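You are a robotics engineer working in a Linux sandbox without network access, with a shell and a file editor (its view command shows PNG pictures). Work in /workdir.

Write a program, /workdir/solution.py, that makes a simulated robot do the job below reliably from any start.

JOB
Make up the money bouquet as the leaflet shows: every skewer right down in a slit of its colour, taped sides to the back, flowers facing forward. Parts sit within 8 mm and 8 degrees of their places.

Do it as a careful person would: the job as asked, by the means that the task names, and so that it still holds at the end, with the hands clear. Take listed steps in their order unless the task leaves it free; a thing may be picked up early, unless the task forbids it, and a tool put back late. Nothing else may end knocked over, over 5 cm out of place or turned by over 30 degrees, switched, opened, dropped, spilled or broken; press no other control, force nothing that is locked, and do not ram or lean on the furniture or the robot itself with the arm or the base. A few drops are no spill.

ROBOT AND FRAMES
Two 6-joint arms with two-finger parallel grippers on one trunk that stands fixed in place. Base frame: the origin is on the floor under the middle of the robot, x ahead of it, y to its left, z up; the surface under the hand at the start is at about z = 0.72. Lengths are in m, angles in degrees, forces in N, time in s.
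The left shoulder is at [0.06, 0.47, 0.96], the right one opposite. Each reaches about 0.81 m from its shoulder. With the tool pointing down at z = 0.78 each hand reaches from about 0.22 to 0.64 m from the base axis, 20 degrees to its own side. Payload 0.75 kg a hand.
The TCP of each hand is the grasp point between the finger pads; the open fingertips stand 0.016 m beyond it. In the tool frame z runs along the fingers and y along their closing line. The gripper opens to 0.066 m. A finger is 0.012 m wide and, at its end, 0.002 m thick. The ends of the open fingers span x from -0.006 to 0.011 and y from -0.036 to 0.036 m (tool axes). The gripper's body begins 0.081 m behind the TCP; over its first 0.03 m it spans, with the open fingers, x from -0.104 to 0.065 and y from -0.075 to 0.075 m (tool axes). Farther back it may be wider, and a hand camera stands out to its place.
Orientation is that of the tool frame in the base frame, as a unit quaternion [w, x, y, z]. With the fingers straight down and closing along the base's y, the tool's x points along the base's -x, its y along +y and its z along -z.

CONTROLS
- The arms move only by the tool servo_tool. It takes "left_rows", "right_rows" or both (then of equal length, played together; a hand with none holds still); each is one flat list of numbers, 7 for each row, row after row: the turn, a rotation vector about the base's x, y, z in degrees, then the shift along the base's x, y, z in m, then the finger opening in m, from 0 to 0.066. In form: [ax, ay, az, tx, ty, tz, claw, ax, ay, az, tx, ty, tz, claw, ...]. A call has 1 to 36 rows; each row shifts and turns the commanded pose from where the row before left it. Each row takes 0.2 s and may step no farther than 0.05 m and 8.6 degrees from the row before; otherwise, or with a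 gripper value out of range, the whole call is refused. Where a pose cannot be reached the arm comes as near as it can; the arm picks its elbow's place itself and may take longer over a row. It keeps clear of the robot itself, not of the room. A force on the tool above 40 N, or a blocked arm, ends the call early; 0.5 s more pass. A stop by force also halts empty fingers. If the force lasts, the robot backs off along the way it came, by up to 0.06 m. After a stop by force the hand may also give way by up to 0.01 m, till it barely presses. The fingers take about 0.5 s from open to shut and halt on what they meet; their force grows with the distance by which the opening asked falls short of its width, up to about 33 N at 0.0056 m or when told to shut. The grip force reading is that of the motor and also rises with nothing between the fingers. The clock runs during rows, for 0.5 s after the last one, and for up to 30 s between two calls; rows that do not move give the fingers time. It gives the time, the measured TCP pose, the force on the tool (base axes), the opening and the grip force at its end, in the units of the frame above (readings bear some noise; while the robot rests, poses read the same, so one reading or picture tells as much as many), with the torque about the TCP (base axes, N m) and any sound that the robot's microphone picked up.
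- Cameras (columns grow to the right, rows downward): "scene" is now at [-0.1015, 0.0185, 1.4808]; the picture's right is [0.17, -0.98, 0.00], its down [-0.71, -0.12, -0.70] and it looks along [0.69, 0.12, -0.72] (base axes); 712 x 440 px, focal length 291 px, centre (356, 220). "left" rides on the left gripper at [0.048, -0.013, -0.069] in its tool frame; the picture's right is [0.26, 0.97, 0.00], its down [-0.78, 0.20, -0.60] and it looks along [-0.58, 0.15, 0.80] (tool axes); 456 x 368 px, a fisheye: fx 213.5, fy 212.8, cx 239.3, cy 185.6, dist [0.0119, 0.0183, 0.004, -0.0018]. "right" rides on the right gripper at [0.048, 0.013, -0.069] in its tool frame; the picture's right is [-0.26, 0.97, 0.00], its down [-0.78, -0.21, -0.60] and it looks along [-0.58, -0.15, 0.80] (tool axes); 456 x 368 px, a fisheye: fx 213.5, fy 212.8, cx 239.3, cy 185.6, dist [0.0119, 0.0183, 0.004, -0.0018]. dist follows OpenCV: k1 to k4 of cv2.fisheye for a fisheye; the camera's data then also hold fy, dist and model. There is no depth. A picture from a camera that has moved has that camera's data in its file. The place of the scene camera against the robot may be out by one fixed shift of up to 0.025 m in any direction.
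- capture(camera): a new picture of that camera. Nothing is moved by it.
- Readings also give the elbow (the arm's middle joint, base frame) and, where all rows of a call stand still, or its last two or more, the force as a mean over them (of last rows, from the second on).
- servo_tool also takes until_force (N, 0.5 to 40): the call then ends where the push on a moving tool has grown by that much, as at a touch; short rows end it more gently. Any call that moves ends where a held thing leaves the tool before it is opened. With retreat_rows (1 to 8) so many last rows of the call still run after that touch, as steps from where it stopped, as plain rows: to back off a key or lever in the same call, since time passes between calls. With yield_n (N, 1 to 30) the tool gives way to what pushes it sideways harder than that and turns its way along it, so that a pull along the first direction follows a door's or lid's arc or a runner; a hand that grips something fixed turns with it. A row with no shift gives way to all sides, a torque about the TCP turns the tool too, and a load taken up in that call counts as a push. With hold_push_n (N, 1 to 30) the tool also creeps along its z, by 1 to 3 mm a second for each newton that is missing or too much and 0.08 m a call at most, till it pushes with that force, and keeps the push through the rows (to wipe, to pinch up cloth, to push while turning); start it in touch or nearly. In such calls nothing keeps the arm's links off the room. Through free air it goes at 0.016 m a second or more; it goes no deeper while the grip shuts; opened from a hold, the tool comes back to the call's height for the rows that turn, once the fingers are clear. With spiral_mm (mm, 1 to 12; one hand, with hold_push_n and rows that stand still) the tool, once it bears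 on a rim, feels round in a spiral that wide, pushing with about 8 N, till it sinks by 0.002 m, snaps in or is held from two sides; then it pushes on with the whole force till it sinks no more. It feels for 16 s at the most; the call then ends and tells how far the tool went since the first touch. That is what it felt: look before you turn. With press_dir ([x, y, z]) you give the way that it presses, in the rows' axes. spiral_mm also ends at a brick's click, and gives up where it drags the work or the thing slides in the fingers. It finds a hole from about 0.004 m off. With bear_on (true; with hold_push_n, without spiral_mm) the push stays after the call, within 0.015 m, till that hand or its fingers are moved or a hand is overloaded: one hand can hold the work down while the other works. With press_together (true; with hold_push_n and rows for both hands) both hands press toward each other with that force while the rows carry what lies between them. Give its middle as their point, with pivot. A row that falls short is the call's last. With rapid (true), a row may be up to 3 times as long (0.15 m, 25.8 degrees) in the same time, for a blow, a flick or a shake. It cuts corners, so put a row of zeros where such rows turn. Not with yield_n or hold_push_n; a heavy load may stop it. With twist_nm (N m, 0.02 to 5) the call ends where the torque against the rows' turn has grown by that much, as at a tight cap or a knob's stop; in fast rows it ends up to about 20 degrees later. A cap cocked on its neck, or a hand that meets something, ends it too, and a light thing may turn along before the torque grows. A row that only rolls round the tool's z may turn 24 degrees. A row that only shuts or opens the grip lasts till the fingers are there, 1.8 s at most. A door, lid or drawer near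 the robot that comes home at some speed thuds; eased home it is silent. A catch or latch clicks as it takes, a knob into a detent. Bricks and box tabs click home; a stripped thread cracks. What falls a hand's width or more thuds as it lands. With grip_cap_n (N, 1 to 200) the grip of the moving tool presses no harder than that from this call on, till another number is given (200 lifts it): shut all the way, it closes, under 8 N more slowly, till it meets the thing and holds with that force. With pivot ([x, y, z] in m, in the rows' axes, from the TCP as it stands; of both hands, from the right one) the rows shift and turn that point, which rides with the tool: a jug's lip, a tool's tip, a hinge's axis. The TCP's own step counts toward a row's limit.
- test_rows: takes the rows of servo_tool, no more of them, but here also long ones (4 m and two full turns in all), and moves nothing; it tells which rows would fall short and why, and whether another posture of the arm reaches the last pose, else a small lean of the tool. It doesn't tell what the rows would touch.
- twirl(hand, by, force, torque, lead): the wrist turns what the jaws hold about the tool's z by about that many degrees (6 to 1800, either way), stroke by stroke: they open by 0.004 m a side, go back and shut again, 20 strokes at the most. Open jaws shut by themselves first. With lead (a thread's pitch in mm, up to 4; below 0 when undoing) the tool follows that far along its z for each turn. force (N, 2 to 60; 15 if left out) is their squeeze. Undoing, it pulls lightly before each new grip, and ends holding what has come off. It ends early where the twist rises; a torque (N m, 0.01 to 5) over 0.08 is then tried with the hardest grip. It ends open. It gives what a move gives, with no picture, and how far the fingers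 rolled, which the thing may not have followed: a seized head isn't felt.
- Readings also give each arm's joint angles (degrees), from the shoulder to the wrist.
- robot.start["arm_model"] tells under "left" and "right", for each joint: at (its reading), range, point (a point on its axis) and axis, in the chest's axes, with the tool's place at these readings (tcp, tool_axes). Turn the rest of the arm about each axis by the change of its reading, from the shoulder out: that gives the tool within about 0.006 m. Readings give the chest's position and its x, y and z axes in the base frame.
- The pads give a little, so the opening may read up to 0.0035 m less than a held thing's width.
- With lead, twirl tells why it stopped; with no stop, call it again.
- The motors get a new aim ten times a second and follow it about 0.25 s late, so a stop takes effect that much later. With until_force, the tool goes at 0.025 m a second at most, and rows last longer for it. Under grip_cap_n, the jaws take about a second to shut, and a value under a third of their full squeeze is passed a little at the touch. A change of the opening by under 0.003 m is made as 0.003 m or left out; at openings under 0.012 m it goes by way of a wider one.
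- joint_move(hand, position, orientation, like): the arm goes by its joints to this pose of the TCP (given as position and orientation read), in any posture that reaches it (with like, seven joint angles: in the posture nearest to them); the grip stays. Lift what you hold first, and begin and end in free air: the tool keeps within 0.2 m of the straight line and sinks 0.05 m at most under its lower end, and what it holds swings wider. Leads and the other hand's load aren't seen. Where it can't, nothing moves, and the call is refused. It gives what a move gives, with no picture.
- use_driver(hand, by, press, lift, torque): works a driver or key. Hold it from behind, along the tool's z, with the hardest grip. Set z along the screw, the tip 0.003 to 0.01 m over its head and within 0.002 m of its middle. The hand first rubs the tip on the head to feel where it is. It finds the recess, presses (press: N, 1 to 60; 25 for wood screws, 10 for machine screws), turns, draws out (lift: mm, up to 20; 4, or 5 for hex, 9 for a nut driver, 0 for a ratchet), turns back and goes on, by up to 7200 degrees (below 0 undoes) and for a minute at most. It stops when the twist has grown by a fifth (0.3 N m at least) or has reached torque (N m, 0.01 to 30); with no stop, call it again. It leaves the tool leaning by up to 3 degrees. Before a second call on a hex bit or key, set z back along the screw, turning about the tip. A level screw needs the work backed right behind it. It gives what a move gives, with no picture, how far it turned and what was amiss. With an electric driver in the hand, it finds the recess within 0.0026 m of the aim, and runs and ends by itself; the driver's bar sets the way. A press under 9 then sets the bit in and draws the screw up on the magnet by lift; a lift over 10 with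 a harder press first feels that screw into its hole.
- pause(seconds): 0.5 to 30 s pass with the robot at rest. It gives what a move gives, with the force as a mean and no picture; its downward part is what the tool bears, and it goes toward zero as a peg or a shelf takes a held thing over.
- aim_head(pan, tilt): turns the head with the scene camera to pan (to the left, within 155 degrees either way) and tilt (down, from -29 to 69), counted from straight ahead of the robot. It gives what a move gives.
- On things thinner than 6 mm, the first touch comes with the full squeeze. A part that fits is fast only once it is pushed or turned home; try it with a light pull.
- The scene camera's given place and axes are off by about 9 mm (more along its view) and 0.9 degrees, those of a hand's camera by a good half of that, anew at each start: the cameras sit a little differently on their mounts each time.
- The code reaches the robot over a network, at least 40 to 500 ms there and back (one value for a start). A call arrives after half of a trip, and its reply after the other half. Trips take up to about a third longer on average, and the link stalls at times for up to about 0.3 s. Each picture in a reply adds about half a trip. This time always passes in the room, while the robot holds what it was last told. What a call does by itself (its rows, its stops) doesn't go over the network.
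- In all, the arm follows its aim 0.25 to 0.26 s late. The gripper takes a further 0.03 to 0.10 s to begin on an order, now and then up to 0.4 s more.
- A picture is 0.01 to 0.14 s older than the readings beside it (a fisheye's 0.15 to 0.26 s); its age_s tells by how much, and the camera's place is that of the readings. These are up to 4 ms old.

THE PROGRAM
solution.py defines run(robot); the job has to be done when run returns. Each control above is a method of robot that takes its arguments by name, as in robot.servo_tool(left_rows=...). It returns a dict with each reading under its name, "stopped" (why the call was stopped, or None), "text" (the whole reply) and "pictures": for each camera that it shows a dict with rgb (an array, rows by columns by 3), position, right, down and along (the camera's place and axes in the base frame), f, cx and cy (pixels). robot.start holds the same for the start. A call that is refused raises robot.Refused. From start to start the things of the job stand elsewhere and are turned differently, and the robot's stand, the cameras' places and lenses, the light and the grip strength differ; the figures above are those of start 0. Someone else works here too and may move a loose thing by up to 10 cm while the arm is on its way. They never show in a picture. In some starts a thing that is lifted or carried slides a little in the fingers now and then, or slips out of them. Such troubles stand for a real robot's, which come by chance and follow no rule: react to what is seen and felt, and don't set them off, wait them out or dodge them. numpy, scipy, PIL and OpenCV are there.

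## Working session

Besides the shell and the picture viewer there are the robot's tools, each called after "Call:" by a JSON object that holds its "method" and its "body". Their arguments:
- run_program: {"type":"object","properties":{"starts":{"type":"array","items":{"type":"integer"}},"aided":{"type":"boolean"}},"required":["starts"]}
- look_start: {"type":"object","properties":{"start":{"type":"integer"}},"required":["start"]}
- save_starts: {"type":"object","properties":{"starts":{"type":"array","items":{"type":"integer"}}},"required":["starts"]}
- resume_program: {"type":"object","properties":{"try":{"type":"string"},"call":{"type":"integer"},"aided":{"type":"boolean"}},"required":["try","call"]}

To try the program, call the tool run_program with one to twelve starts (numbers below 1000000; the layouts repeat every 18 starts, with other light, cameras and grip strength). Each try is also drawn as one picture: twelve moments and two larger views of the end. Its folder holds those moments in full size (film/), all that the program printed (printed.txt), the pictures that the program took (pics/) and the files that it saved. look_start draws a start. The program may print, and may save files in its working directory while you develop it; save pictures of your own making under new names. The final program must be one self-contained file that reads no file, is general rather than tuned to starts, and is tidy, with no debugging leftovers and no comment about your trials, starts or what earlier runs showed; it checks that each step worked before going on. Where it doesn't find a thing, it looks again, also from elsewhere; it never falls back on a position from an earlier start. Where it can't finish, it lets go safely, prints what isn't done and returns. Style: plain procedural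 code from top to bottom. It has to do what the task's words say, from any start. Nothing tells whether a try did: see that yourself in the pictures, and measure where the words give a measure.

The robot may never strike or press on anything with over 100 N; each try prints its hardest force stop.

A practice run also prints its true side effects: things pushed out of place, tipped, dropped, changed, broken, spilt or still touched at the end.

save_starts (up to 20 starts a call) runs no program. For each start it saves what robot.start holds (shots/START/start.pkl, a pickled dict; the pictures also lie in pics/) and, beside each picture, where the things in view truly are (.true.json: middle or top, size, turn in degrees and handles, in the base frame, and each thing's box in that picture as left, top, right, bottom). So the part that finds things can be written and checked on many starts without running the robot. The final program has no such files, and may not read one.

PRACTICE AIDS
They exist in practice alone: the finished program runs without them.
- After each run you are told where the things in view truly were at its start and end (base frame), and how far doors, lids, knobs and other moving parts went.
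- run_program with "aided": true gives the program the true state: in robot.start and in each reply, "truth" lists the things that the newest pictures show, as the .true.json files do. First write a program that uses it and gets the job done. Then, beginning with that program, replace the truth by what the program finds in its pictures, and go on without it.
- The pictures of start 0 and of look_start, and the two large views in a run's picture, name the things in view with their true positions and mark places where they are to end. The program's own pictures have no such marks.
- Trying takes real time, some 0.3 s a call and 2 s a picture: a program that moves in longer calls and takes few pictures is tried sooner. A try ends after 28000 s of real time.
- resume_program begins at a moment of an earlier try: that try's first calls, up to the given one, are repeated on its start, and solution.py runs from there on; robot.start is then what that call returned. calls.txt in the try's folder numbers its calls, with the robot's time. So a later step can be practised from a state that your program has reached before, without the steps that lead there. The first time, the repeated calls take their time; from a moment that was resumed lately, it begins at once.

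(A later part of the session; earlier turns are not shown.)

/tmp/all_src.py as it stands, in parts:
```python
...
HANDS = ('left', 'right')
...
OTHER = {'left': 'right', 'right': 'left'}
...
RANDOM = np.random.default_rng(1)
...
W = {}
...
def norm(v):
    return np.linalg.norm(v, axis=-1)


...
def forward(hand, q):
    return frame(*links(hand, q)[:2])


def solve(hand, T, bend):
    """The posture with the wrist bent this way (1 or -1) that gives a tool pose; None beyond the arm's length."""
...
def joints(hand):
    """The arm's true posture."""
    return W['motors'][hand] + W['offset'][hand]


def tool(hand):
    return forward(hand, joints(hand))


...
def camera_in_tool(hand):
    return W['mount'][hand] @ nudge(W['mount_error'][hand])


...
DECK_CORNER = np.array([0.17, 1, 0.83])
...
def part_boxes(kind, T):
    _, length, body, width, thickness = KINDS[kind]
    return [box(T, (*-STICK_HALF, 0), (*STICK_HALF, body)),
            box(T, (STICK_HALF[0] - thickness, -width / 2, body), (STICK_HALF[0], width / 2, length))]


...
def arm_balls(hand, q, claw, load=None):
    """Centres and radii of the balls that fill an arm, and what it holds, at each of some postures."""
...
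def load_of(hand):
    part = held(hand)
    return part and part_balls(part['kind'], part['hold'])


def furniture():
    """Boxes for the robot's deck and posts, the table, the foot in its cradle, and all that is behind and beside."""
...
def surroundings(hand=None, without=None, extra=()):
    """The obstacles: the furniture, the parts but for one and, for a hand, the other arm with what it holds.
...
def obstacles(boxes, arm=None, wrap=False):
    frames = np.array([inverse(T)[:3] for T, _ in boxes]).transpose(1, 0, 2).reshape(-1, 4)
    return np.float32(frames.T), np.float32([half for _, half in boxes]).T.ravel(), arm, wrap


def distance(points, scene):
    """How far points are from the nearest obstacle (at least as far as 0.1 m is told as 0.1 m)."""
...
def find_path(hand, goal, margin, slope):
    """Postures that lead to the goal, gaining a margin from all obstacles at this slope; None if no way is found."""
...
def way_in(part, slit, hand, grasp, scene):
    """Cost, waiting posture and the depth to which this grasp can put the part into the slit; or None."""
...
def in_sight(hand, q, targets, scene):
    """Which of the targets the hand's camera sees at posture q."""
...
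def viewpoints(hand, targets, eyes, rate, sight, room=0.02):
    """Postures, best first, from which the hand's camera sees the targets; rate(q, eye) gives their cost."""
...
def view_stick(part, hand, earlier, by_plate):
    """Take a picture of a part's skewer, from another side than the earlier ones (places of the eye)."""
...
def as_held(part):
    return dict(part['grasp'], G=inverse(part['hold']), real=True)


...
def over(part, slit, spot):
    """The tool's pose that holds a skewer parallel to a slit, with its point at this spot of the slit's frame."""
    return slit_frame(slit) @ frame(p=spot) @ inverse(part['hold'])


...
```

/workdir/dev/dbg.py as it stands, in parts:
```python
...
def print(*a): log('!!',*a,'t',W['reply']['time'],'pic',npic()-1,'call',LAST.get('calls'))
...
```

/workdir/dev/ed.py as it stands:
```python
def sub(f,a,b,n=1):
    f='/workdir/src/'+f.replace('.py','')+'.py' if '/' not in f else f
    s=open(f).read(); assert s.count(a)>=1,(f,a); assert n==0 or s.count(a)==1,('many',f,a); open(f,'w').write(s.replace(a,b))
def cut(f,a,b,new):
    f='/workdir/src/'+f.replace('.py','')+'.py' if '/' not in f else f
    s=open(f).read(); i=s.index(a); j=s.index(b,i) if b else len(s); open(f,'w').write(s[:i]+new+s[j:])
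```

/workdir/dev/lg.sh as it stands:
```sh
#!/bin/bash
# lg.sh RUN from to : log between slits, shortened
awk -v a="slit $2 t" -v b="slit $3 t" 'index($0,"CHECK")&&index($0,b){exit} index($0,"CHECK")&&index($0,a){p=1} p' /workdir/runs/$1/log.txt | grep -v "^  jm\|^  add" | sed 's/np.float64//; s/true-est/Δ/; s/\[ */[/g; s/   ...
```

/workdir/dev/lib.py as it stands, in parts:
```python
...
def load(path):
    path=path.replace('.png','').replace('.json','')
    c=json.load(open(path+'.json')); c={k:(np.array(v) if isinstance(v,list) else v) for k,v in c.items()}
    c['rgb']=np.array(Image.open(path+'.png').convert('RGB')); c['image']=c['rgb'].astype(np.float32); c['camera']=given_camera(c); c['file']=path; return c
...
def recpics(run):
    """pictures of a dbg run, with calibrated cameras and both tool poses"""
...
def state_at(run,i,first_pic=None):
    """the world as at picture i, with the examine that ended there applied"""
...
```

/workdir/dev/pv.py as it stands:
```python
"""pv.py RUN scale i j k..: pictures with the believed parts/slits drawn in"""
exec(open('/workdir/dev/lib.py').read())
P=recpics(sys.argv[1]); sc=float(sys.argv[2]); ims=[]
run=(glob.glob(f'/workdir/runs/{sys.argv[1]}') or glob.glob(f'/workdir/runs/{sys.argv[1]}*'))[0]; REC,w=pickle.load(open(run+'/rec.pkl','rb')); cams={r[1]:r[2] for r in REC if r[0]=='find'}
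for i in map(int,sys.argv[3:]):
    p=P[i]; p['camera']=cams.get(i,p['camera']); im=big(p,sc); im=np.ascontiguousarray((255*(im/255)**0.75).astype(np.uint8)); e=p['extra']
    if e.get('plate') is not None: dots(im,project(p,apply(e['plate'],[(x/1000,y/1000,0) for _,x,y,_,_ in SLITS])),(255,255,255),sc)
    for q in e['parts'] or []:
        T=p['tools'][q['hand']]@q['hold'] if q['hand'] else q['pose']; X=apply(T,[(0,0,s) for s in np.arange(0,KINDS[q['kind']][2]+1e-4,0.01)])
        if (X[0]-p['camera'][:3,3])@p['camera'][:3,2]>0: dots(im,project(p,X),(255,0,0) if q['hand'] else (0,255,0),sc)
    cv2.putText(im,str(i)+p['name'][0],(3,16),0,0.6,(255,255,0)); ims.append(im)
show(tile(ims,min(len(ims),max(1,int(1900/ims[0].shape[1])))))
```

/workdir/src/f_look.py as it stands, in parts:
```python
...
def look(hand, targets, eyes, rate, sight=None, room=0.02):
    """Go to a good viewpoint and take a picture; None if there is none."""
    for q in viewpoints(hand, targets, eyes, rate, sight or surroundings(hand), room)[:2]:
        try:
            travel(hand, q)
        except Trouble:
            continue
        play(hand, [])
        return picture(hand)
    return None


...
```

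```bash
cd /workdir && bash dev/lg.sh 039_start66 1 2 150 | head -16; bash dev/lg.sh 039_start68 0 2 150 | sed -n 8,40p; cat > dev/e4.py <<'EOF'
exec(open('/workdir/dev/lib.py').read())
run,i,slit=sys.argv[1],int(sys.argv[2]),int(sys.argv[3])
part=state_at(run,i); h=part['hand']; o=OTHER[h]
way=way_in(part,slit,h,as_held(part),surroundings(without=part))
W['bound_for'][h] = [solve(h, over(part, slit, (0, 0, -way[2])), np.sign(way[1][4]))]
print('plate',W['plate'][:3,3],'holder',np.degrees(joints(h)),'obs',np.degrees(joints(o)),tool(o)[:3,3])
def look(hand, targets, eyes, rate, sight=None, room=0.02):
    v=viewpoints(hand,targets,eyes,rate,sight,room)
    print(len(v),[(((forward(hand,q)@camera_in_tool(hand))[:3,3]-W['plate'][:3,3]).round(2),round(in_sight(hand,q,targets,sight).mean(),2),next((m for m,s in ((0.025, 0.2), (0.018, 0.2), (0.015, 0.15), (0.012, 0.1)) if find_path(hand,q,m,s)),None)) for q in v[:2]])
for k in range(6): view_stick(part,o,[],True)
EOF
export OPENBLAS_NUM_THREADS=1; python3 dev/e4.py 039_start66 62 1 & python3 dev/e4.py 039_start66 123 7 > /tmp/o2; wait; cat /tmp/o2
```

```text
CHECK 287 slit 1 t 652.4 real 402 cpu 31 pic 53
 examine l True pic 53-54 rot [-0.2 -0.7] tip [0.1 -2.6 0. ] sd 0.7 6.0 22 Δ [1. -0.8 2. ] tilt 1/1 yaw -90
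 PICK note ('left', 0.9, 'front(s54,p40,u)')
 grip l 0.0049 26.7
 slide to 18: -25 -22 -20 -15 -6 4 15 16 aside [0.7 1. ]
 PUT l front(s54,p40,u) call 316
 examine r True pic 55-56 rot [-0.8 1.3] tip [2.4 -1.1 -4.5] sd 0.5 1.1 33 Δ [1.1 -0.7 -0.5] tilt 21/21 yaw -87
 examine r True pic 57-58 rot [-0. -0.7] tip [0.8 0.8 -1.9] sd 0.4 0.6 33 Δ [2.7 -1.5 0.6] tilt 19/19 yaw -88
 enter True [1.3 0.3 7.7] [0.9 1. 4.4] [-0.4 0.3 3.5] [-0.3 0.3 0.5] [0.4 1.1 -3.1] [-0.1 0.2 -4.4] [-0.1 0.7 -8. ] call 339
 slide to -17: -18 aside [0.4 -1. ]
 in_mouth True call 340 
 slide to -38: -23 -26 -29 -31 -33 aside [1.3 -0.7]
 depth l 32.4 pic 59 rot [-0. -0.] tip [-0. 0.5 -0. ] sd 3.0 3.0 2 TRUE [2.6 0.5 -33.3] tilt 20/20
SLIT 1 done
 grip r 0.0049 33.2
 PUT r front(s64,p26,u) call 228
 examine l True pic 45-46 rot [0.3 0.1] tip [0.9 0. -0.8] sd 0.5 0.9 33 Δ [0.7 1.1 0.7] tilt 13/13 yaw -91
 examine l True pic 47-48 rot [0.3 0.1] tip [-0.5 0.2 -0.2] sd 0.6 0.8 33 Δ [0.9 1.5 1.1] tilt 12/13 yaw -90
 enter True [0.5 1.2 9.1] [-0.8 0.5 6.5] [-0.7 0.5 5.1] [-0.1 0.6 3.5] [0.3 0.3 1.4] [-0.2 -0.1 -1.2] [0.3 -0.5 -4.8] [-0.9 -0.9 -7.9] call 248
 slide to -17: -17 aside [-1.6 0.6]
 in_mouth True call 249 
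 slide to -38: -25 -34 -35 aside [-1.8 -0.4]
 depth r 33.0 pic 49 rot [0.8 0.1] tip [-0. 0.2 -0. ] sd 3.0 3.0 2 TRUE [0.1 -2. -32.8] tilt 13/13
SLIT 0 done
CHECK 260 slit 1 t 577.0 real 368 cpu 30 pic 50
 examine l True pic 50-51 rot [0. -0.] tip [-2.3 -2.5 -0. ] sd 0.5 6.0 22 Δ [3. 2.5 2. ] tilt 1/0 yaw -90
 PICK note ('left', 1.8, 'face(s226,a150,f) > front(s49,p30,u)')
 grip l 0.0 32.6
 slide to 18: -16 -2 11 18 aside [0.7 2.4]
 PASS l face(s226,a150,f) > front(s49,p30,u) call 284
DROP note face(s226,a150,f) tip [-90.5 221.7 39.7] top [-160.5 232.9 275.2]
!! pink slit: it has slipped out of the fingers t 643.9 pic 51 call 288
 loose note 0 pic 51
 loose note 3 0.19 [-182.2 238.5 -0.4] 0.17 [-180.1 243.4 7.5] pic 54
 loose note 4 0.19 [-185.7 238.1 5.5] 0.18 [-192.2 239.4 3.5] pic 58
 settle ('down', 'roll -1 body 0.27', 'Δ [2.5 1.4 0.3] tilt 66/65 yaw -99')
 examine l True pic 59-60 rot [0.3 0. ] tip [-0.7 0.2 -3.5] sd 0.4 1.0 33 Δ [-0.3 2.3 2.3] tilt 66/65 yaw -99
 PICK note ('left', 2.3, 'edge(s82,p160,u) > front(s44,p30,u)')
 glance l True pic 61 rot [-0.5 -0. ] tip [-0. 0.2 -0. ] sd 1.5 1.5 2 Δ [-0.5 1. 1.4] tilt 66/65 yaw -99
 grip l 0.0049 33.1
 PASS l edge(s82,p160,u) > front(s44,p30,u) call 329
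 examine r True pic 62-64 rot [1.3 -1.2] tip [3.1 1.4 -0.6] sd 0.4 0.8 233 Δ [0.3 0.9 2.3] tilt 28/27 yaw 16
 grip r 0.0049 33.3
 PUT r front(s44,p30,u) call 360
 examine l True pic 65-68 rot [0.3 -1.2] tip [1.9 0.3 2.8] sd 0.8 1.0 3332 Δ [1.4 1. -0.7] tilt 20/18 yaw -86
 examine l False pic 69-69 rot [0.1 0.1] tip [-0.2 0.8 -0.4] sd 1.8 1.1 3 Δ [1. 0.9 -0.5] tilt 21/19 yaw -86
 slide to 25: 18 20 aside [-1.1 -0.8]
plate [0.45 0.02 0.8 ] holder [ 72.79  61.26  47.43 -74.47  75.24  81.98] obs [ 21.2  -35.74 113.66 -22.91  83.18 -84.36] [ 0.3  -0.46  1.13]
4 [(array([-0.05, -0.24,  0.12]), np.float64(0.92), 0.025), (array([-0.05, -0.24,  0.12]), np.float64(0.92), 0.025)]
3 [(array([-0.07, -0.27,  0.14]), np.float64(0.92), 0.025), (array([-0.07, -0.27,  0.14]), np.float64(0.92), 0.025)]
5 [(array([ 0.01, -0.23,  0.2 ]), np.float64(0.75), 0.025), (array([ 0.01, -0.23,  0.2 ]), np.float64(0.75), 0.025)]
7 [(array([-0.05, -0.28,  0.13]), np.float64(0.92), 0.025), (array([-0.05, -0.28,  0.13]), np.float64(0.92), 0.025)]
7 [(array([-0.08, -0.21,  0.13]), np.float64(0.92), 0.025), (array([-0.08, -0.21,  0.13]), np.float64(0.92), 0.025)]
9 [(array([-0.04, -0.27,  0.16]), np.float64(0.83), 0.025), (array([-0.04, -0.27,  0.16]), np.float64(0.83), 0.025)]Traceback (most recent call last):
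  File "/workdir/dev/e4.py", line 5, in <module>
    W['bound_for'][h] = [solve(h, over(part, slit, (0, 0, -way[2])), np.sign(way[1][4]))]
                                                           ~~~^^^
TypeError: 'NoneType' object is not subscriptable
```

```bash
cd /workdir && sed -i "s|^W\['bound_for'\]\[h\] = .*|W['bound_for'][h] = [solve(h, over(part, slit, (0, 0, -0.035)), np.sign(joints(h)[4]))]; print(way)|" dev/e4.py; export OPENBLAS_NUM_THREADS=1; python3 dev/e4.py 039_start66 62 2 & (python3 dev/e4.py 039_start66 123 7;python3 dev/e4.py 039_start68 69 1) > /tmp/o2; wait; cat /tmp/o2; grep PICK runs/039_start66/log.txt | head -10; grep PICK runs/036_start30/log.txt | head -10
```

```text
(np.float64(0.8292544819886509), array([ 1.14,  0.97,  0.82, -1.08,  1.17,  1.28]), 0.035)
plate [0.45 0.02 0.8 ] holder [ 65.31  56.    46.6  -61.28  67.04  73.68] obs [  20.82  -36.14  113.89  -22.68   83.   -129.76] [ 0.3  -0.46  1.13]
1 [(array([ 0.03, -0.25,  0.16]), np.float64(1.0), 0.025)]
1 [(array([ 0.05, -0.25,  0.15]), np.float64(1.0), 0.025)]
1 [(array([-0.01, -0.24,  0.19]), np.float64(1.0), 0.025)]
2 [(array([-0.06, -0.18,  0.19]), np.float64(0.67), 0.025), (array([-0.06, -0.18,  0.19]), np.float64(0.67), 0.025)]
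2 [(array([ 0.01, -0.24,  0.19]), np.float64(0.92), 0.025), (array([-0.06, -0.19,  0.19]), np.float64(0.83), 0.025)]
1 [(array([ 0.02, -0.21,  0.22]), np.float64(1.0), 0.025)]
(np.float64(1.2595135374667328), array([ 1.27,  1.06,  0.83, -1.31,  1.31,  1.42]), 0.027)
plate [0.45 0.02 0.8 ] holder [ 72.79  61.26  47.43 -74.47  75.24  81.98] obs [ 21.2  -35.74 113.66 -22.91  83.18 -84.36] [ 0.3  -0.46  1.13]
4 [(array([-0.05, -0.24,  0.12]), np.float64(0.92), 0.025), (array([-0.05, -0.24,  0.12]), np.float64(0.92), 0.025)]
3 [(array([-0.07, -0.27,  0.14]), np.float64(0.92), 0.025), (array([-0.07, -0.27,  0.14]), np.float64(0.92), 0.025)]
7 [(array([ 0.01, -0.23,  0.2 ]), np.float64(0.75), 0.025), (array([ 0.01, -0.23,  0.2 ]), np.float64(0.75), 0.025)]
7 [(array([-0.05, -0.28,  0.13]), np.float64(0.92), 0.025), (array([-0.05, -0.28,  0.13]), np.float64(0.92), 0.025)]
7 [(array([-0.08, -0.21,  0.13]), np.float64(0.92), 0.025), (array([-0.08, -0.21,  0.13]), np.float64(0.92), 0.025)]
9 [(array([-0.04, -0.27,  0.16]), np.float64(0.83), 0.025), (array([-0.04, -0.27,  0.16]), np.float64(0.83), 0.025)]
(np.float64(0.8757174294793237), array([ 1.01,  0.66,  1.46, -1.02,  0.96,  1.44]), 0.023)
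plate [ 0.45 -0.13  0.8 ] holder [ 55.88  40.29  83.59 -60.4   51.45  83.83] obs [ 49.94  17.64 120.38 139.32  25.24 101.32] [0.35 0.04 0.91]
2 [(array([-0.19,  0.11,  0.08]), np.float64(0.75), 0.025), (array([-0.19,  0.11,  0.08]), np.float64(0.75), 0.025)]
7 [(array([-0.15,  0.18,  0.1 ]), np.float64(0.75), 0.025), (array([-0.15,  0.18,  0.1 ]), np.float64(0.75), 0.025)]
3 [(array([-0.13,  0.16,  0.1 ]), np.float64(0.67), 0.025), (array([-0.13,  0.16,  0.1 ]), np.float64(0.67), 0.025)]
4 [(array([-0.16,  0.16,  0.06]), np.float64(0.67), 0.025), (array([-0.16,  0.16,  0.06]), np.float64(0.67), 0.025)]
2 [(array([-0.16,  0.19,  0.07]), np.float64(0.67), 0.025), (array([-0.16,  0.19,  0.07]), np.float64(0.67), 0.025)]
0 []
 PICK note ('right', 1.5, 'face(s226,a15,u) > front(s69,p25,u)')
 PICK note ('left', 0.9, 'front(s54,p40,u)')
 PICK note ('left', 1.3, 'front(s82,p20,u)')
 PICK note ('left', 1.4, 'front(s49,p35,u)')
 PICK note ('left', 2.5, 'face(s151,a150,u) > front(s49,p35,u)')
 PICK wafers ('right', 1.8, 'face(s156,a75,u) > front(s70,p15,u)')
 PICK crackers ('right', 2.1, 'face(s134,a45,u) > front(s68,p20,u)')
 PICK sweet ('right', 2.5, 'face(s152,a30,f) > front(s68,p20,u)')
 PICK owl ('right', 3.8, 'face(s125,a90,f)')
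 PICK greeting ('right', 1.2, 'front(s57,p35,u)')
 PICK note ('right', 1.5, 'face(s226,a15,f) > front(s69,p25,u)')
 PICK note ('left', 0.9, 'front(s54,p35,u)')
 PICK note ('left', 1.5, 'front(s82,p20,u)')
 PICK note ('left', 1.4, 'front(s49,p35,u)')
 PICK note ('left', 2.4, 'face(s151,a150,u) > front(s49,p35,u)')
 PICK wafers ('right', 1.8, 'face(s156,a60,u) > front(s70,p15,u)')
 PICK crackers ('right', 2.1, 'face(s134,a45,u) > front(s68,p20,u)')
 PICK sweet ('right', 2.5, 'face(s152,a30,f) > front(s68,p20,u)')
 PICK owl ('right', 3.8, 'face(s125,a90,f)')
 PICK greeting ('right', 1.2, 'front(s57,p35,u)')
```

```bash
cd /workdir && python3 - <<'EOF'
exec(open('/workdir/dev/ed.py').read())
sub('f_look',"""    for q in viewpoints(hand, targets, eyes, rate, sight or surroundings(hand), room)[:2]:
        try:""","""    for scatter in (0, 0.01, 0.02, 0.03):
        options = viewpoints(hand, targets, RANDOM.normal(eyes, scatter), rate, sight or surroundings(hand), room)
        if options:
            break
    for q in options[:2]:
        try:""")
EOF
for s in 63 71 61; do grep -B7 -A2 "no free way" runs/039_start$s/log.txt | grep -v "^  jm" | sed 's/true-est/Δ/; s/\[ */[/g; s/  */ /g' | cut -c1-130 | head -16; echo; done; grep -B8 "step_aside l call 400" runs/039_start68/log.txt | cut -c1-100
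```

```text
 slide to -17: -17 aside [-0.8 0.3]
 examine l True pic 139-140 rot [-2.4 1.2] tip [-1.2 -0.6 0. ] sd 0.5 3.0 22 Δ [1. -0.9 -1.9] tilt 22/19 yaw -87
 in_mouth True call 1013 TRUE [-0.2 1.2 -18.7] tilt 22/22
 slide to -38: -23 -28 -33 -34 aside [0.8 5.6]
 step_aside l call 1021
 step_aside l call 1022
 step_aside l call 1023
!! black slit: no free way for the left arm t 2184.1 pic 140 call 1024
 step_aside l call 1024
 step_aside l call 1025
 step_aside l call 1025
!! black slit: no free way for the left arm t 2193.2 pic 140 call 1025
 depth r 33.8 pic 141 rot [0.1 0. ] tip [-0.2 0.8 0. ] sd 3.0 3.0 2 TRUE [2.2 -1.3 -34. ] tilt 23/22
SLIT 8 done

 PICK crackers ('right', 2.1, 'face(s134,a30,f) > front(s63,p25,u)')
 grip r 0.0118 13.0
 slide to 18: -16 -3 12 19 aside [-0.2 -1.5]
 PASS r face(s134,a30,f) > front(s63,p25,u) call 827
 step_aside r call 827
 step_aside r call 829
 step_aside r call 830
!! green slit: no free way for the right arm t 1860.0 pic 119 call 831
 PASS r face(s134,a30,f) > front(s63,p25,u) call 831
 step_aside r call 831

SLIT 10 done
CHECK 1752 slit 11 t 3553.7 real 2598 cpu 229 pic 334
 examine r True pic 334-337 rot [-0. 0.] tip [0.3 0.4 -1.6] sd 0.9 0.4 3333 Δ [4.7 0.8 -0.6] tilt 90/90 yaw -29
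 PICK orange daisy ('right', 9.0, 'tips(s63,p-40,u<15,0>) > edge(s18,p-160,u) > face(s100,a75,u)')
 step_aside r call 1769
 step_aside r call 1770
 step_aside r call 1771
!! orange slit: no free way for the right arm t 3601.2 pic 337 call 1772
 examine r True pic 338-341 rot [0.3 0. ] tip [0.7 0.2 0.6] sd 1.1 0.6 3333 Δ [4.3 0.3 0.2] tilt 90/90 yaw -29
 PICK orange daisy ('right', 9.6, 'tips(s63,p-40,u<15,0>) > edge(s18,p-160,u) > face(s100,a75,u)')
 step_aside r call 1786
 step_aside r call 1787
 step_aside r call 1788
!! orange slit: no free way for the right arm t 3643.5 pic 341 call 1789
 examine r True pic 342-345 rot [0.1 0. ] tip [-0.5 -0.3 -0.3] sd 1.1 0.8 3333 Δ [4.1 0.8 -0.3] tilt 90/90 yaw -29
 PICK orange daisy ('right', 10.0, 'tips(s63,p-40,u<15,0>) > edge(s18,p-160,u) > face(s100,a75,u)')

 PUT r front(s44,p30,u) call 360
  jm l True 1.2s [-3.6 -2.5  1.9 19.  12.2 -3.3] err [ 0.2  0.9 -0.5 -6.6 -0.2  6.3] None
  examine l True pic 65-68 rot [ 0.3 -1.2] tip [1.9 0.3 2.8] sd 0.8 1.0 3332 true-est [ 1.4  1.  -0.
  examine l False pic 69-69 rot [0.1 0.1] tip [-0.2  0.8 -0.4] sd 1.8 1.1 3 true-est [ 1.   0.9 -0.5
  slide to 25: 18 20 aside [-1.1 -0.8]
  examine l False pic 70-70 rot [0.8 0. ] tip [-0.5  0.7 -0.9] sd 4.5 2.5 3 true-est [ 1.7  1.4 -0.3
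  step_aside l call 398
  step_aside l call 399
  step_aside l call 400
```

```bash
cd /workdir && cat > dev/e5.py <<'EOF'
exec(open('/workdir/dev/lib.py').read())
run,i,hand=sys.argv[1],int(sys.argv[2]),sys.argv[3]
P=recpics(run); REC,w=pickle.load(open('/workdir/runs/%s/rec.pkl'%run,'rb')); e=P[i+1]['extra']
W.update(parts=e['parts'],motors=P[i]['extra']['motors'],plate=e['plate'],reply={h+'_opening':e['claws'][h] for h in HANDS},shadows={},bound_for={h:[] for h in HANDS})
k=[n for n,r in enumerate(REC) if r[0]=='pic']
def why(q):
    out={}; load=load_of(hand); c,r=arm_balls(hand,q,0.04,load); sc=surroundings(hand)
    out['arm']=(cdist(c[0],sc[2][0])-sc[2][1]-r[:,None]).min()
    out['furn']=(distance(c,obstacles(furniture()))-r).min(); out['wrap']=(distance(c,obstacles(furniture()[:1],None,True))-r).min()
    out['parts']=(distance(c,obstacles(sum((part_boxes(p['kind'],p['pose']) for p in W['parts'] if not p['hand']),[])))-r).min()
    c,r=arm_balls(hand,q-W['offset'][hand],0.04); out['deck']=(norm(np.maximum(c-DECK_CORNER,0))-r).min()
    return {a:round(float(b)*1000) for a,b in out.items()}
for r in REC[k[i]:k[i+1]]:
    if r[0]=='move':
        W['motors'][r[1]]=r[5]
        print(r[1][0],np.degrees(joints(r[1])).round(),((tool(r[1])[:3,3]-W['plate'][:3,3])*1000).round(),why(joints(hand)))
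EOF
export OPENBLAS_NUM_THREADS=1; python3 dev/e5.py 039_start63 140 left | tail -16; echo; python3 dev/e5.py 039_start71 119 right | tail -12; echo; python3 dev/e5.py 039_start68 71 left | head; python3 dev/e5.py 039_start68 72 left | head
```

```text
r [ 62.  39.  65. -15.  55. 156.] [-58. -36.  96.] {'arm': 25, 'furn': 31, 'wrap': 32, 'parts': 45, 'deck': 32}
r [ 62.  40.  65. -15.  54. 156.] [-57. -34.  92.] {'arm': 24, 'furn': 31, 'wrap': 32, 'parts': 45, 'deck': 32}
r [ 62.  41.  65. -15.  53. 156.] [-55. -32.  88.] {'arm': 22, 'furn': 31, 'wrap': 32, 'parts': 45, 'deck': 32}
r [ 62.  41.  65. -15.  53. 156.] [-55. -32.  87.] {'arm': 22, 'furn': 31, 'wrap': 32, 'parts': 45, 'deck': 32}
r [ 62.  41.  65. -15.  53. 156.] [-55. -32.  87.] {'arm': 22, 'furn': 31, 'wrap': 32, 'parts': 45, 'deck': 32}
r [ 63.  34.  68. -15.  56. 157.] [-75. -44. 130.] {'arm': 33, 'furn': 31, 'wrap': 32, 'parts': 45, 'deck': 32}
l [ 82.  63.  53. -69. 106.  44.] [-131.  -57.   74.] {'arm': 22, 'furn': 28, 'wrap': 33, 'parts': 50, 'deck': 32}
l [ 79.  64.  35. -48.  69.  39.] [-124. -209.   52.] {'arm': 37, 'furn': 40, 'wrap': 45, 'parts': 50, 'deck': 47}
l [ 77.  66.  33. -39.  66.  49.] [-116. -213.   26.] {'arm': 45, 'furn': 46, 'wrap': 50, 'parts': 50, 'deck': 52}
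l [ 77.  59.  36. -22.  38.  29.] [-168. -308.  105.] {'arm': 28, 'furn': 50, 'wrap': 50, 'parts': 50, 'deck': 78}
l [ 21. -36. 113. -23.  84.  50.] [-138.  387.  334.] {'arm': 340, 'furn': 50, 'wrap': 50, 'parts': 50, 'deck': 226}
r [ 82.  40.  96. -90.  59. 103.] [-132.  -55.   65.] {'arm': 363, 'furn': 50, 'wrap': 50, 'parts': 50, 'deck': 226}

r [-18.  35.  95.  57.  83.  47.] [  50. -308.   77.] {'arm': 823, 'furn': -3, 'wrap': 50, 'parts': 35, 'deck': 227}
r [-18.  34.  95.  57.  84.  48.] [  50. -308.   90.] {'arm': 822, 'furn': -3, 'wrap': 50, 'parts': 43, 'deck': 230}
r [-18.  32.  95.  57.  85.  50.] [  51. -309.  105.] {'arm': 821, 'furn': 12, 'wrap': 50, 'parts': 46, 'deck': 232}
r [-18.  31.  95.  56.  86.  51.] [  51. -310.  112.] {'arm': 820, 'furn': 19, 'wrap': 50, 'parts': 47, 'deck': 234}
r [-19.  31.  94.  58.  86.  50.] [  55. -310.  121.] {'arm': 821, 'furn': 29, 'wrap': 50, 'parts': 49, 'deck': 235}
r [-35.  24.  90.  14.  85.  45.] [ -37. -524.  102.] {'arm': 836, 'furn': 50, 'wrap': 50, 'parts': 50, 'deck': 210}
r [-28.  32.  81.  67.  53.  12.] [ 197. -478.  165.] {'arm': 836, 'furn': 50, 'wrap': 50, 'parts': 50, 'deck': 233}
r [-25.  30.  69.  56.  49.  36.] [ 232. -485.  235.] {'arm': 829, 'furn': 50, 'wrap': 50, 'parts': 50, 'deck': 235}
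r [-31.  24.  67. 123.  66.  73.] [ 179. -497.  502.] {'arm': 831, 'furn': 50, 'wrap': 50, 'parts': 50, 'deck': 244}
r [ 69.  31.  82. -42.  34. -92.] [-99. 194. 122.] {'arm': 311, 'furn': 40, 'wrap': 50, 'parts': 50, 'deck': 85}
l [ 48.  -6. 140.  52.  14.  18.] [-162.  303.  100.] {'arm': 60, 'furn': 40, 'wrap': 50, 'parts': 50, 'deck': 85}
l [ 64.  14. 132.  77. -19.  17.] [-137.  251.   44.] {'arm': 10, 'furn': 40, 'wrap': 50, 'parts': 50, 'deck': 85}

l [ 61.  14. 118. 110.  10.  76.] [-174.  137.  115.] {'arm': 56, 'furn': 50, 'wrap': 50, 'parts': 50, 'deck': 66}
l [ 76.  23. 128.  49. -62. -16.] [-143.  179.  128.] {'arm': 65, 'furn': 50, 'wrap': 50, 'parts': 50, 'deck': 61}
l [ 77.  38. 106.  64. -62. -95.] [-115.  122.   91.] {'arm': 39, 'furn': 42, 'wrap': 42, 'parts': 50, 'deck': 46}
```

```bash
cd /workdir && ls dev | tr '\n' ' '; grep -l "overhang" bak/*/src/d_room.py | head -3; for b in $(grep -l "overhang" bak/*/src/d_room.py); do grep -h "np.maximum.reduce" $b; done | uniq -c; python3 dev/pv.py 039_start61 0.8 161 165 172 180 184 213
```

```text
bad.py cal.pkl cal2.pkl cals.py cam.py d1.py d10.py d11.py d12.py d2.py d3.py d4.py d5.py d6.py d7.py d8.py d9.py dbg.py dlib.py dp.py dv.py e1.py e2.py e3.py e4.py e5.py ed.py finds.py hit.py keep.sh kin.py lg.sh lib.py lv.py mk.sh mont.py mv.py p0.pkl p1.pkl p2.pkl plate.npy pv.py rim.npy s1.py s2.py s3.py s4.py s5.py s6.py slib.py st.py state.py stops.py sum.py sv.py sv2.py t1.py t10.py t11.py t2.py t3.py t4.py t5.py t6.py t7.py t8.py t9.py tr.py u1.py u10.py u11.py u12.py u2.py u3.py u4.py u5.py u6.py u7.py u8.py u9.py v1.py v2.py v2b.py v3.py v4.py v5.py v6.py v7.py v8.py v9.py views.pkl w1.py w10.py w11.py w12.py w13.py w14.py w2.py w3.py w4.py w5.py w6.py w7.py w8.py w9.py x1.py x2.py x3.py x4.py x5.py x6.py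 x7.py x8.py x9.py xlib.py y1.py y2.py y3.py y4.py y5.py y6.py z1.py zoom.py bak/036/src/d_room.py
bak/038/src/d_room.py
bak/039/src/d_room.py
      3     return np.maximum.reduce([-0.16 - x, x - 0.12, z - 0.22, 0 * x])
```

View /workdir/pics/z.png

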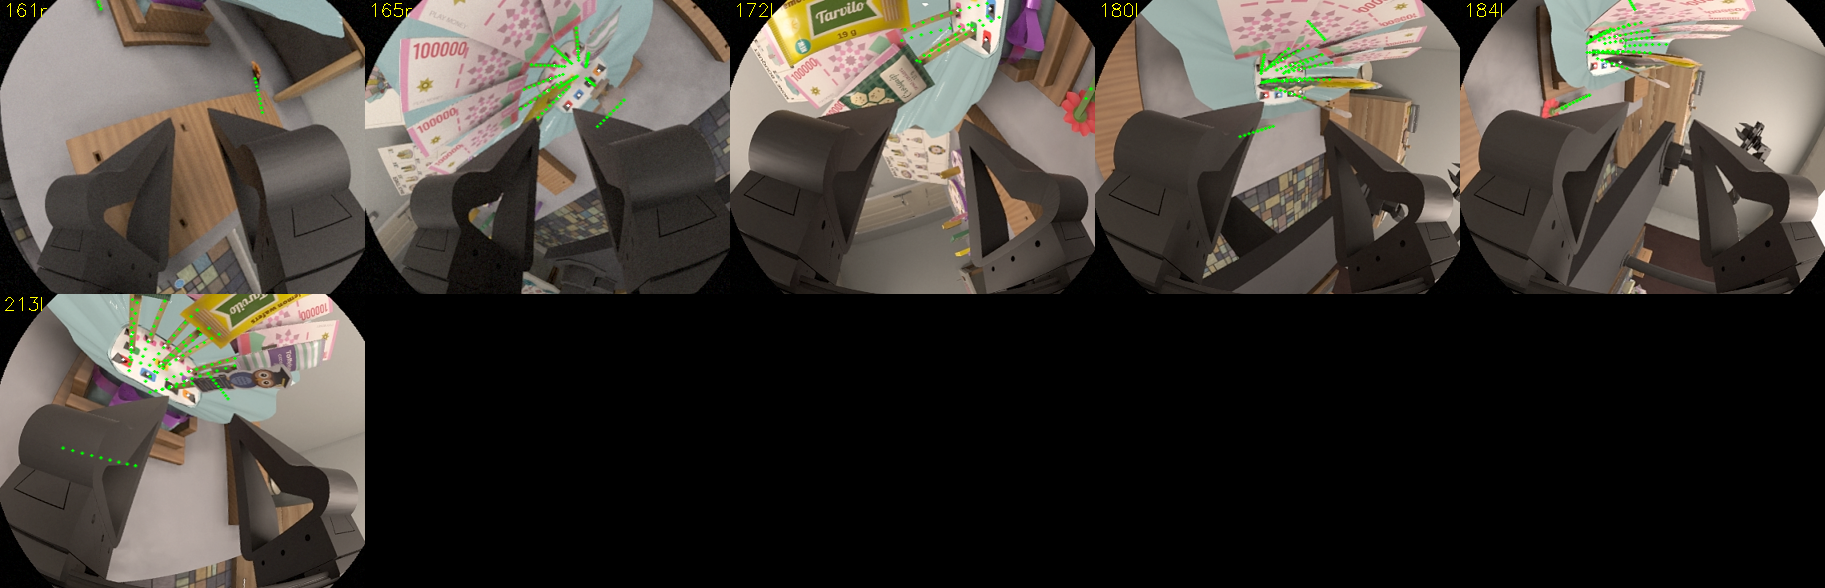

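```bash
cd /workdir && sed -n '/^def stripes_in/,$p' src/h_find.py | sed '/^def find_in_hand/,$d'
```

```text
def stripes_in(pic, kind):
    """A map of the narrow stripes in a picture that have the colour of this kind's skewer."""
    if ('stripes', kind) not in pic:
        like = np.float32(like_stick(pic, pic['image'], kind))
        pic['stripes', kind] = cv2.GaussianBlur(like, (0, 0), 1.5) - cv2.GaussianBlur(like, (0, 0), 9)
    return pic['stripes', kind]


def stick_match(pictures, kind, poses, span=None):
    """How well the best few pictures show a skewer where each of some poses would have its bare stretch, or this span."""
    line = poses[:, None, :3, 3] + poses[:, None, :3, 2] * np.linspace(*span or (0.004, KINDS[kind][2] - 0.01), 12)[:, None]
    scores = []
    for pic in pictures:
        stripes = np.clip(cv2.dilate(stripes_in(pic, kind), np.ones((5, 5))), 0, 0.3)
        scores.append((sample(stripes, project(pic, line)) * in_frame(pic, line)).mean(1))
    return np.sort(scores, 0)[-3:].mean(0)


def lying_pose(pictures, kind, centre):
    """How well a skewer is seen to run out from a body at centre, and the part's pose, taped side up, that fits best."""
    reach, poses = np.mean(TINTS[kind][4:]), []
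    for heading, pitch, height in product(range(0, 360, 3), range(-24, 25, 8), (-0.006, 0.006)):
        T = frame(spin(2, heading) @ spin(1, pitch - 90), centre + UP * height) @ frame(p=(0, 0, -reach))
        if T[2, 3] > W['plate'][2, 3] - TABLE_DROP - 0.008:
            poses.append(T)
    poses = np.array(poses)
    score = stick_match(pictures, kind, poses) * (1 - 0.3 * abs(poses[:, 2, 2]))
    return score.max(), poses[score.argmax()]


def found_by_head(pictures, kind):
    """How surely, and at which poses, a lying daisy is seen."""
    options = []
    for spot, strength in colour_spots(pictures, kind):
        quality, T = lying_pose(pictures, kind, spot)
        options.append((min(strength / 0.15, 1) ** 0.5 * quality, T))
    return options


def skewer_lines(pictures, kind):
    """The ends of the lines over the table that straight stripes in two pictures could both show, but for known skewers."""
    eyes, ways = [], []
    for pic in pictures:
        lines = cv2.HoughLinesP(np.uint8(stripes_in(pic, kind) > 0.2), 1, 0.01, 15, minLineLength=18, maxLineGap=5)
        for line in () if lines is None else lines:
            eyes.append(pic['camera'][:3, 3])
            ways.append(rays(pic, line.reshape(2, 2)))
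    eyes, ways = np.reshape(eyes, (-1, 3)), np.reshape(ways, (-1, 2, 3))
    normals = unit(np.cross(ways[:, 0], ways[:, 1]))
    slant = np.einsum('iek,jk->ije', ways, normals)
    far = ((eyes - eyes[:, None]) * normals).sum(2, keepdims=True) / np.where(abs(slant) > 0.15, slant, np.inf)
    ends = (eyes[:, None, None] + ways[:, None] * far[..., None])[(far > 0.08).all(2)]
    spots, length = apply(inverse(W['plate']), ends), norm(ends[:, 1] - ends[:, 0])
    in_reach = ((spots > (-0.27, -0.42, -0.09)) & (spots < (0.25, 0.37, 0.2))).all(2).any(1)
    ends = ends[in_reach & (spots[..., 2] > -0.1).all(1) & (length > 0.02) & (length < 0.22)]
    return ends[np.median(cKDTree(other_sticks(np.eye(4))).query(np.linspace(ends[:, 0], ends[:, 1], 5))[0], 0) > 0.007]


def sides_agree(kind, T, pictures):
    """Whether the pictures bear out which is the taped side at pose T: there the skewer runs on over the body."""
    y, z = np.meshgrid(np.linspace(-0.012, 0.012, 25), KINDS[kind][2] + np.linspace(0.007, 0.019, 7))
    points, votes = apply(T, np.stack([0 * y, y, z], -1)), 0
    for pic in pictures:
        if in_frame(pic, points).all():
            like = like_stick(pic, sample(pic['image'], project(pic, points)), kind).mean(0)
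            skewer = (like / 0.25 if 'daisy' in kind else ridge(like, 3, 4) / 0.125)[6:-6].max()
            votes += np.clip(skewer - 1, -1, 1) * (unit(pic['camera'][:3, 3] - points[3, 12]) @ T[:3, 0])
    return votes > 0


def tape_match(kind, T, pictures):
    """How well the pictures show the pale tape where a part at pose T would have it, and not beyond its point."""
    y, z = np.meshgrid(np.linspace(-0.012, 0.012, 7), np.linspace(-0.004, 0.004, 3))
    points = apply(T, [np.stack([0 * y, y, z + height], -1) for height in (KINDS[kind][2] + 0.034, -0.009)])
    levels = [np.log(sample(pic['image'], project(pic, points)).min(3).mean((1, 2)) + 10)
              for pic in pictures if in_frame(pic, points).all()]
    return np.clip(2 * np.median([tape - beyond for tape, beyond in levels] or [0]), 0, 0.4) * sides_agree(kind, T, pictures)


def found_by_skewer(pictures, kind):
    """How surely, and at which poses, a fallen part is seen."""
    ends, options = skewer_lines(pictures, kind), []
    ends = np.concatenate([ends, ends[:, ::-1]])
    along, poses = unit(ends[:, 1] - ends[:, 0]), np.tile(np.eye(4), (len(ends), 1, 1))
    across = unit(np.cross(along, UP))
    poses[:, :3] = np.stack([np.cross(across, along), across, along, ends[:, 0]], -1)
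    score = stick_match(pictures, kind, poses) - 0.5 * stick_match(pictures, kind, poses, (-0.02, -0.008))
    while len(options) < 30 and score.max(initial=0) > 0.12:
        T = poses[score.argmax()]
        body = max(body_match(kind, T @ frame(spin(2, roll)), pictures, True) for roll in (-45, 0, 45, 90))
        options.append((score.max() * max(body, tape_match(kind, T, pictures)) ** 0.5, T))
        score[norm(ends[:, 0] - T[:3, 3]) + 0.1 * norm(along - T[:3, 2]) < 0.012] = 0
    return options


def loose_parts(pictures, kind):
    """Where a part of this kind may lie: how surely it is seen and its pose, best first."""
    if len(pictures) < 2:
        return []
    return sorted(found_by_head(pictures, kind) if 'daisy' in kind else found_by_skewer(pictures[-9:], kind), key=first)[::-1]


def agreement(kind, T, pictures):
    """How alike the pictures make the body of a part look if it is at pose T."""
    _, length, body, width, thickness = KINDS[kind]
    y, z = np.meshgrid(np.linspace(-0.65, 0.65, 31) * width, np.arange(body, length, 0.002))
    points, pairs = apply(T, np.stack([0 * y + STICK_HALF[0] - thickness / 2, y, z], -1)), [(0, 0.3)]
    views = [(cv2.GaussianBlur(sample(pic['image'], project(pic, points)), (0, 0), 1), in_frame(pic, points),
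              unit(pic['camera'][:3, 3] - points[0, 15]) @ T[:3, 0]) for pic in pictures]
    for (a, seen_a, facing_a), (b, seen_b, facing_b) in combinations(views, 2):
        both = seen_a & seen_b
        if facing_a * facing_b > 0 and both.mean() > 0.3:
            a, b = [unit((view[both] - view[both].mean(0)).ravel()) for view in (a, b)]
            pairs.append((a @ b, facing_a * facing_b * both.mean()))
    return np.average([alike for alike, _ in pairs], weights=[weight for _, weight in pairs])


def hand_for(spot):
    return 'left' if apply(inverse(W['plate']), spot)[1] > 0 else 'right'


def views_of(spot, hand, count, near, far, spread, without=None):
    """Pictures of the surroundings of a spot from different sides, and rather from above."""
    def rate(q, eye):
        way = unit(eye - spot)
        return (0.6 * effort(hand, q) + 4 * norm(eye - spot) + 3 * max(0.55 - way[2], 0)
                + 4 * max([way @ unit(pic['camera'][:3, 3] - spot) - 0.6 for pic in pictures] + [0]))

    pictures, targets = [], spot + spread * np.array([(0, 0, 0), (1, 0, 0), (-1, 0, 0), (0, 1, 0), (0, -1, 0)])
    for _ in range(count):
        pic = look(hand, targets, around(spot, near, far), rate, surroundings(hand, without=without))
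        pictures += [pic] if pic else []
    return pictures


def settle_pose(pictures, kind, T):
    """A lying part's pose, refined on its skewer and with the right side up; None if the pictures do not bear it out."""
    span, daisy = bare_span({'kind': kind, 'sunk': 0}), 'daisy' in kind
    for reach, swing in ((0.014, 0.3), (0.005, 0.08)):
        sightings = [(pic['camera'][:3, 3], find_stick(pic, T, kind, span, reach, swing)) for pic in pictures]
        sightings = [(eye, ways) for eye, ways in sightings if ways]
        if len(sightings) < 2:
            return None
        T, _, along, agreeing = fit_stick(kind, T, sightings, reach / 2, swing / 2)
        if daisy or along > 0.002:
            # The point may be hidden: the body's colour tells, too, how far along its line the part lies.
            slides = np.arange(-10, 11) * 0.003
            T = raised(T, max(slides, key=lambda s: (body_match(kind, raised(T, s), pictures, True) + 0.01) * (1 - 8 * abs(s))))
    for step in (10, 4):
        if not sides_agree(kind, T, pictures):
            T = T @ frame(spin(2, 180))
        if not daisy:
            rolls = np.arange(-8, 9) * step
            T = T @ frame(spin(2, max(rolls, key=lambda roll: agreement(kind, T @ frame(spin(2, roll)), pictures) - abs(roll) / 400)))
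    if body_match(kind, T, pictures, True) < 0.12 and (daisy or tape_match(kind, T, pictures) < 0.12):
        return None
    flat, _, _, fitting = fit_stick(kind, laid_flat(kind, T), sightings, 0.01, 0.1)
    return flat if len(fitting) >= len(agreeing) and lies_flat(kind, flat) and abs(flat[2, 3] - T[2, 3]) < 0.02 else T


def look_closer(kind, T):
    """Look at a lying part from near by; it is noted if it is really there."""
    spot = apply(T, (0, 0, 0.07)) + UP * 0.01
    park(OTHER[hand_for(spot)])
    pictures = views_of(spot, hand_for(spot), 3 if 'daisy' in kind else 4, 0.15, 0.28, 0.035)
    for guess in [T] + [guess for quality, guess in loose_parts(pictures, kind)[:1] if quality > 0.08]:
        T = settle_pose(pictures, kind, guess)
        if T is not None:
            add_part(kind, T, 0)
            return True
    return False


def missing_kinds():
    kinds = ['note'] * 4 + list(KINDS)
    for part in W['parts']:
        kinds.remove(part['kind'])
    return kinds


# Places to look at on either side: on the table in front of, behind and under the wrap, about the rack, and in the wrap.
NOOKS = np.array([(-0.15, 0.1, -0.058), (0.15, 0.17, -0.058), (0.02, 0.15, -0.058), (0.16, 0.29, -0.058),
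                  (-0.1, 0.28, -0.035), (0.03, 0.28, -0.035), (-0.01, 0.06, 0.04)])


def search(kind, pictures):
    """Find a part of this kind: in the pictures given, else by looking into one nook after another; False if it is not seen."""
    nooks = list(apply(W['plate'], np.vstack([NOOKS * (1, -1, 1), NOOKS])))
    if kind in W['last_seen']:
        last = np.r_[W['last_seen'].pop(kind)[:2], W['plate'][2, 3] - 0.02]
        nooks = [last] + sorted(nooks, key=lambda spot: norm(spot - last))
    count, pictures, tried = missing_kinds().count(kind), list(pictures), []
    for spot in [None] + nooks:
        if spot is not None:
            park(OTHER[hand_for(spot)])
            pictures += views_of(spot, hand_for(spot), 3, 0.2, 0.35, 0.06)
        if len(pictures) > 3 and kind in W['shadows']:
            note_standing(pictures, W['racks'], [kind])
        if missing_kinds().count(kind) < count:
            return True
        for quality, T in loose_parts(pictures, kind)[:2]:
            if quality > 0.1 and sum(norm(apply(T, (0, 0, 0.1)) - place) < 0.03 for place in tried) < 2:
                tried.append(apply(T, (0, 0, 0.1)))
                if look_closer(kind, T):
                    return True
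    print('the %s is nowhere to be seen' % kind)
    return False


def survey(pictures):
    """Find the racks and all the parts."""
    upright, sides = [kind for kind in missing_kinds() if 'daisy' not in kind], []
    for _ in range(3):
        W['parts'] = []
        sides += survey_pictures()
        W['racks'] = find_racks(sides)
        if W['racks']:
            note_standing(sides, W['racks'], upright)
        if len(W['parts']) == len(upright):
            break
    W['unexplored'] = [box(W['plate'], (-0.25, 0.37, -0.1), (0.3, 1, 0.06))]
    pictures += sides
    for kind in missing_kinds():
        try:
            if kind in missing_kinds():
                search(kind, pictures)
        except Trouble as trouble:
            print(trouble)
```

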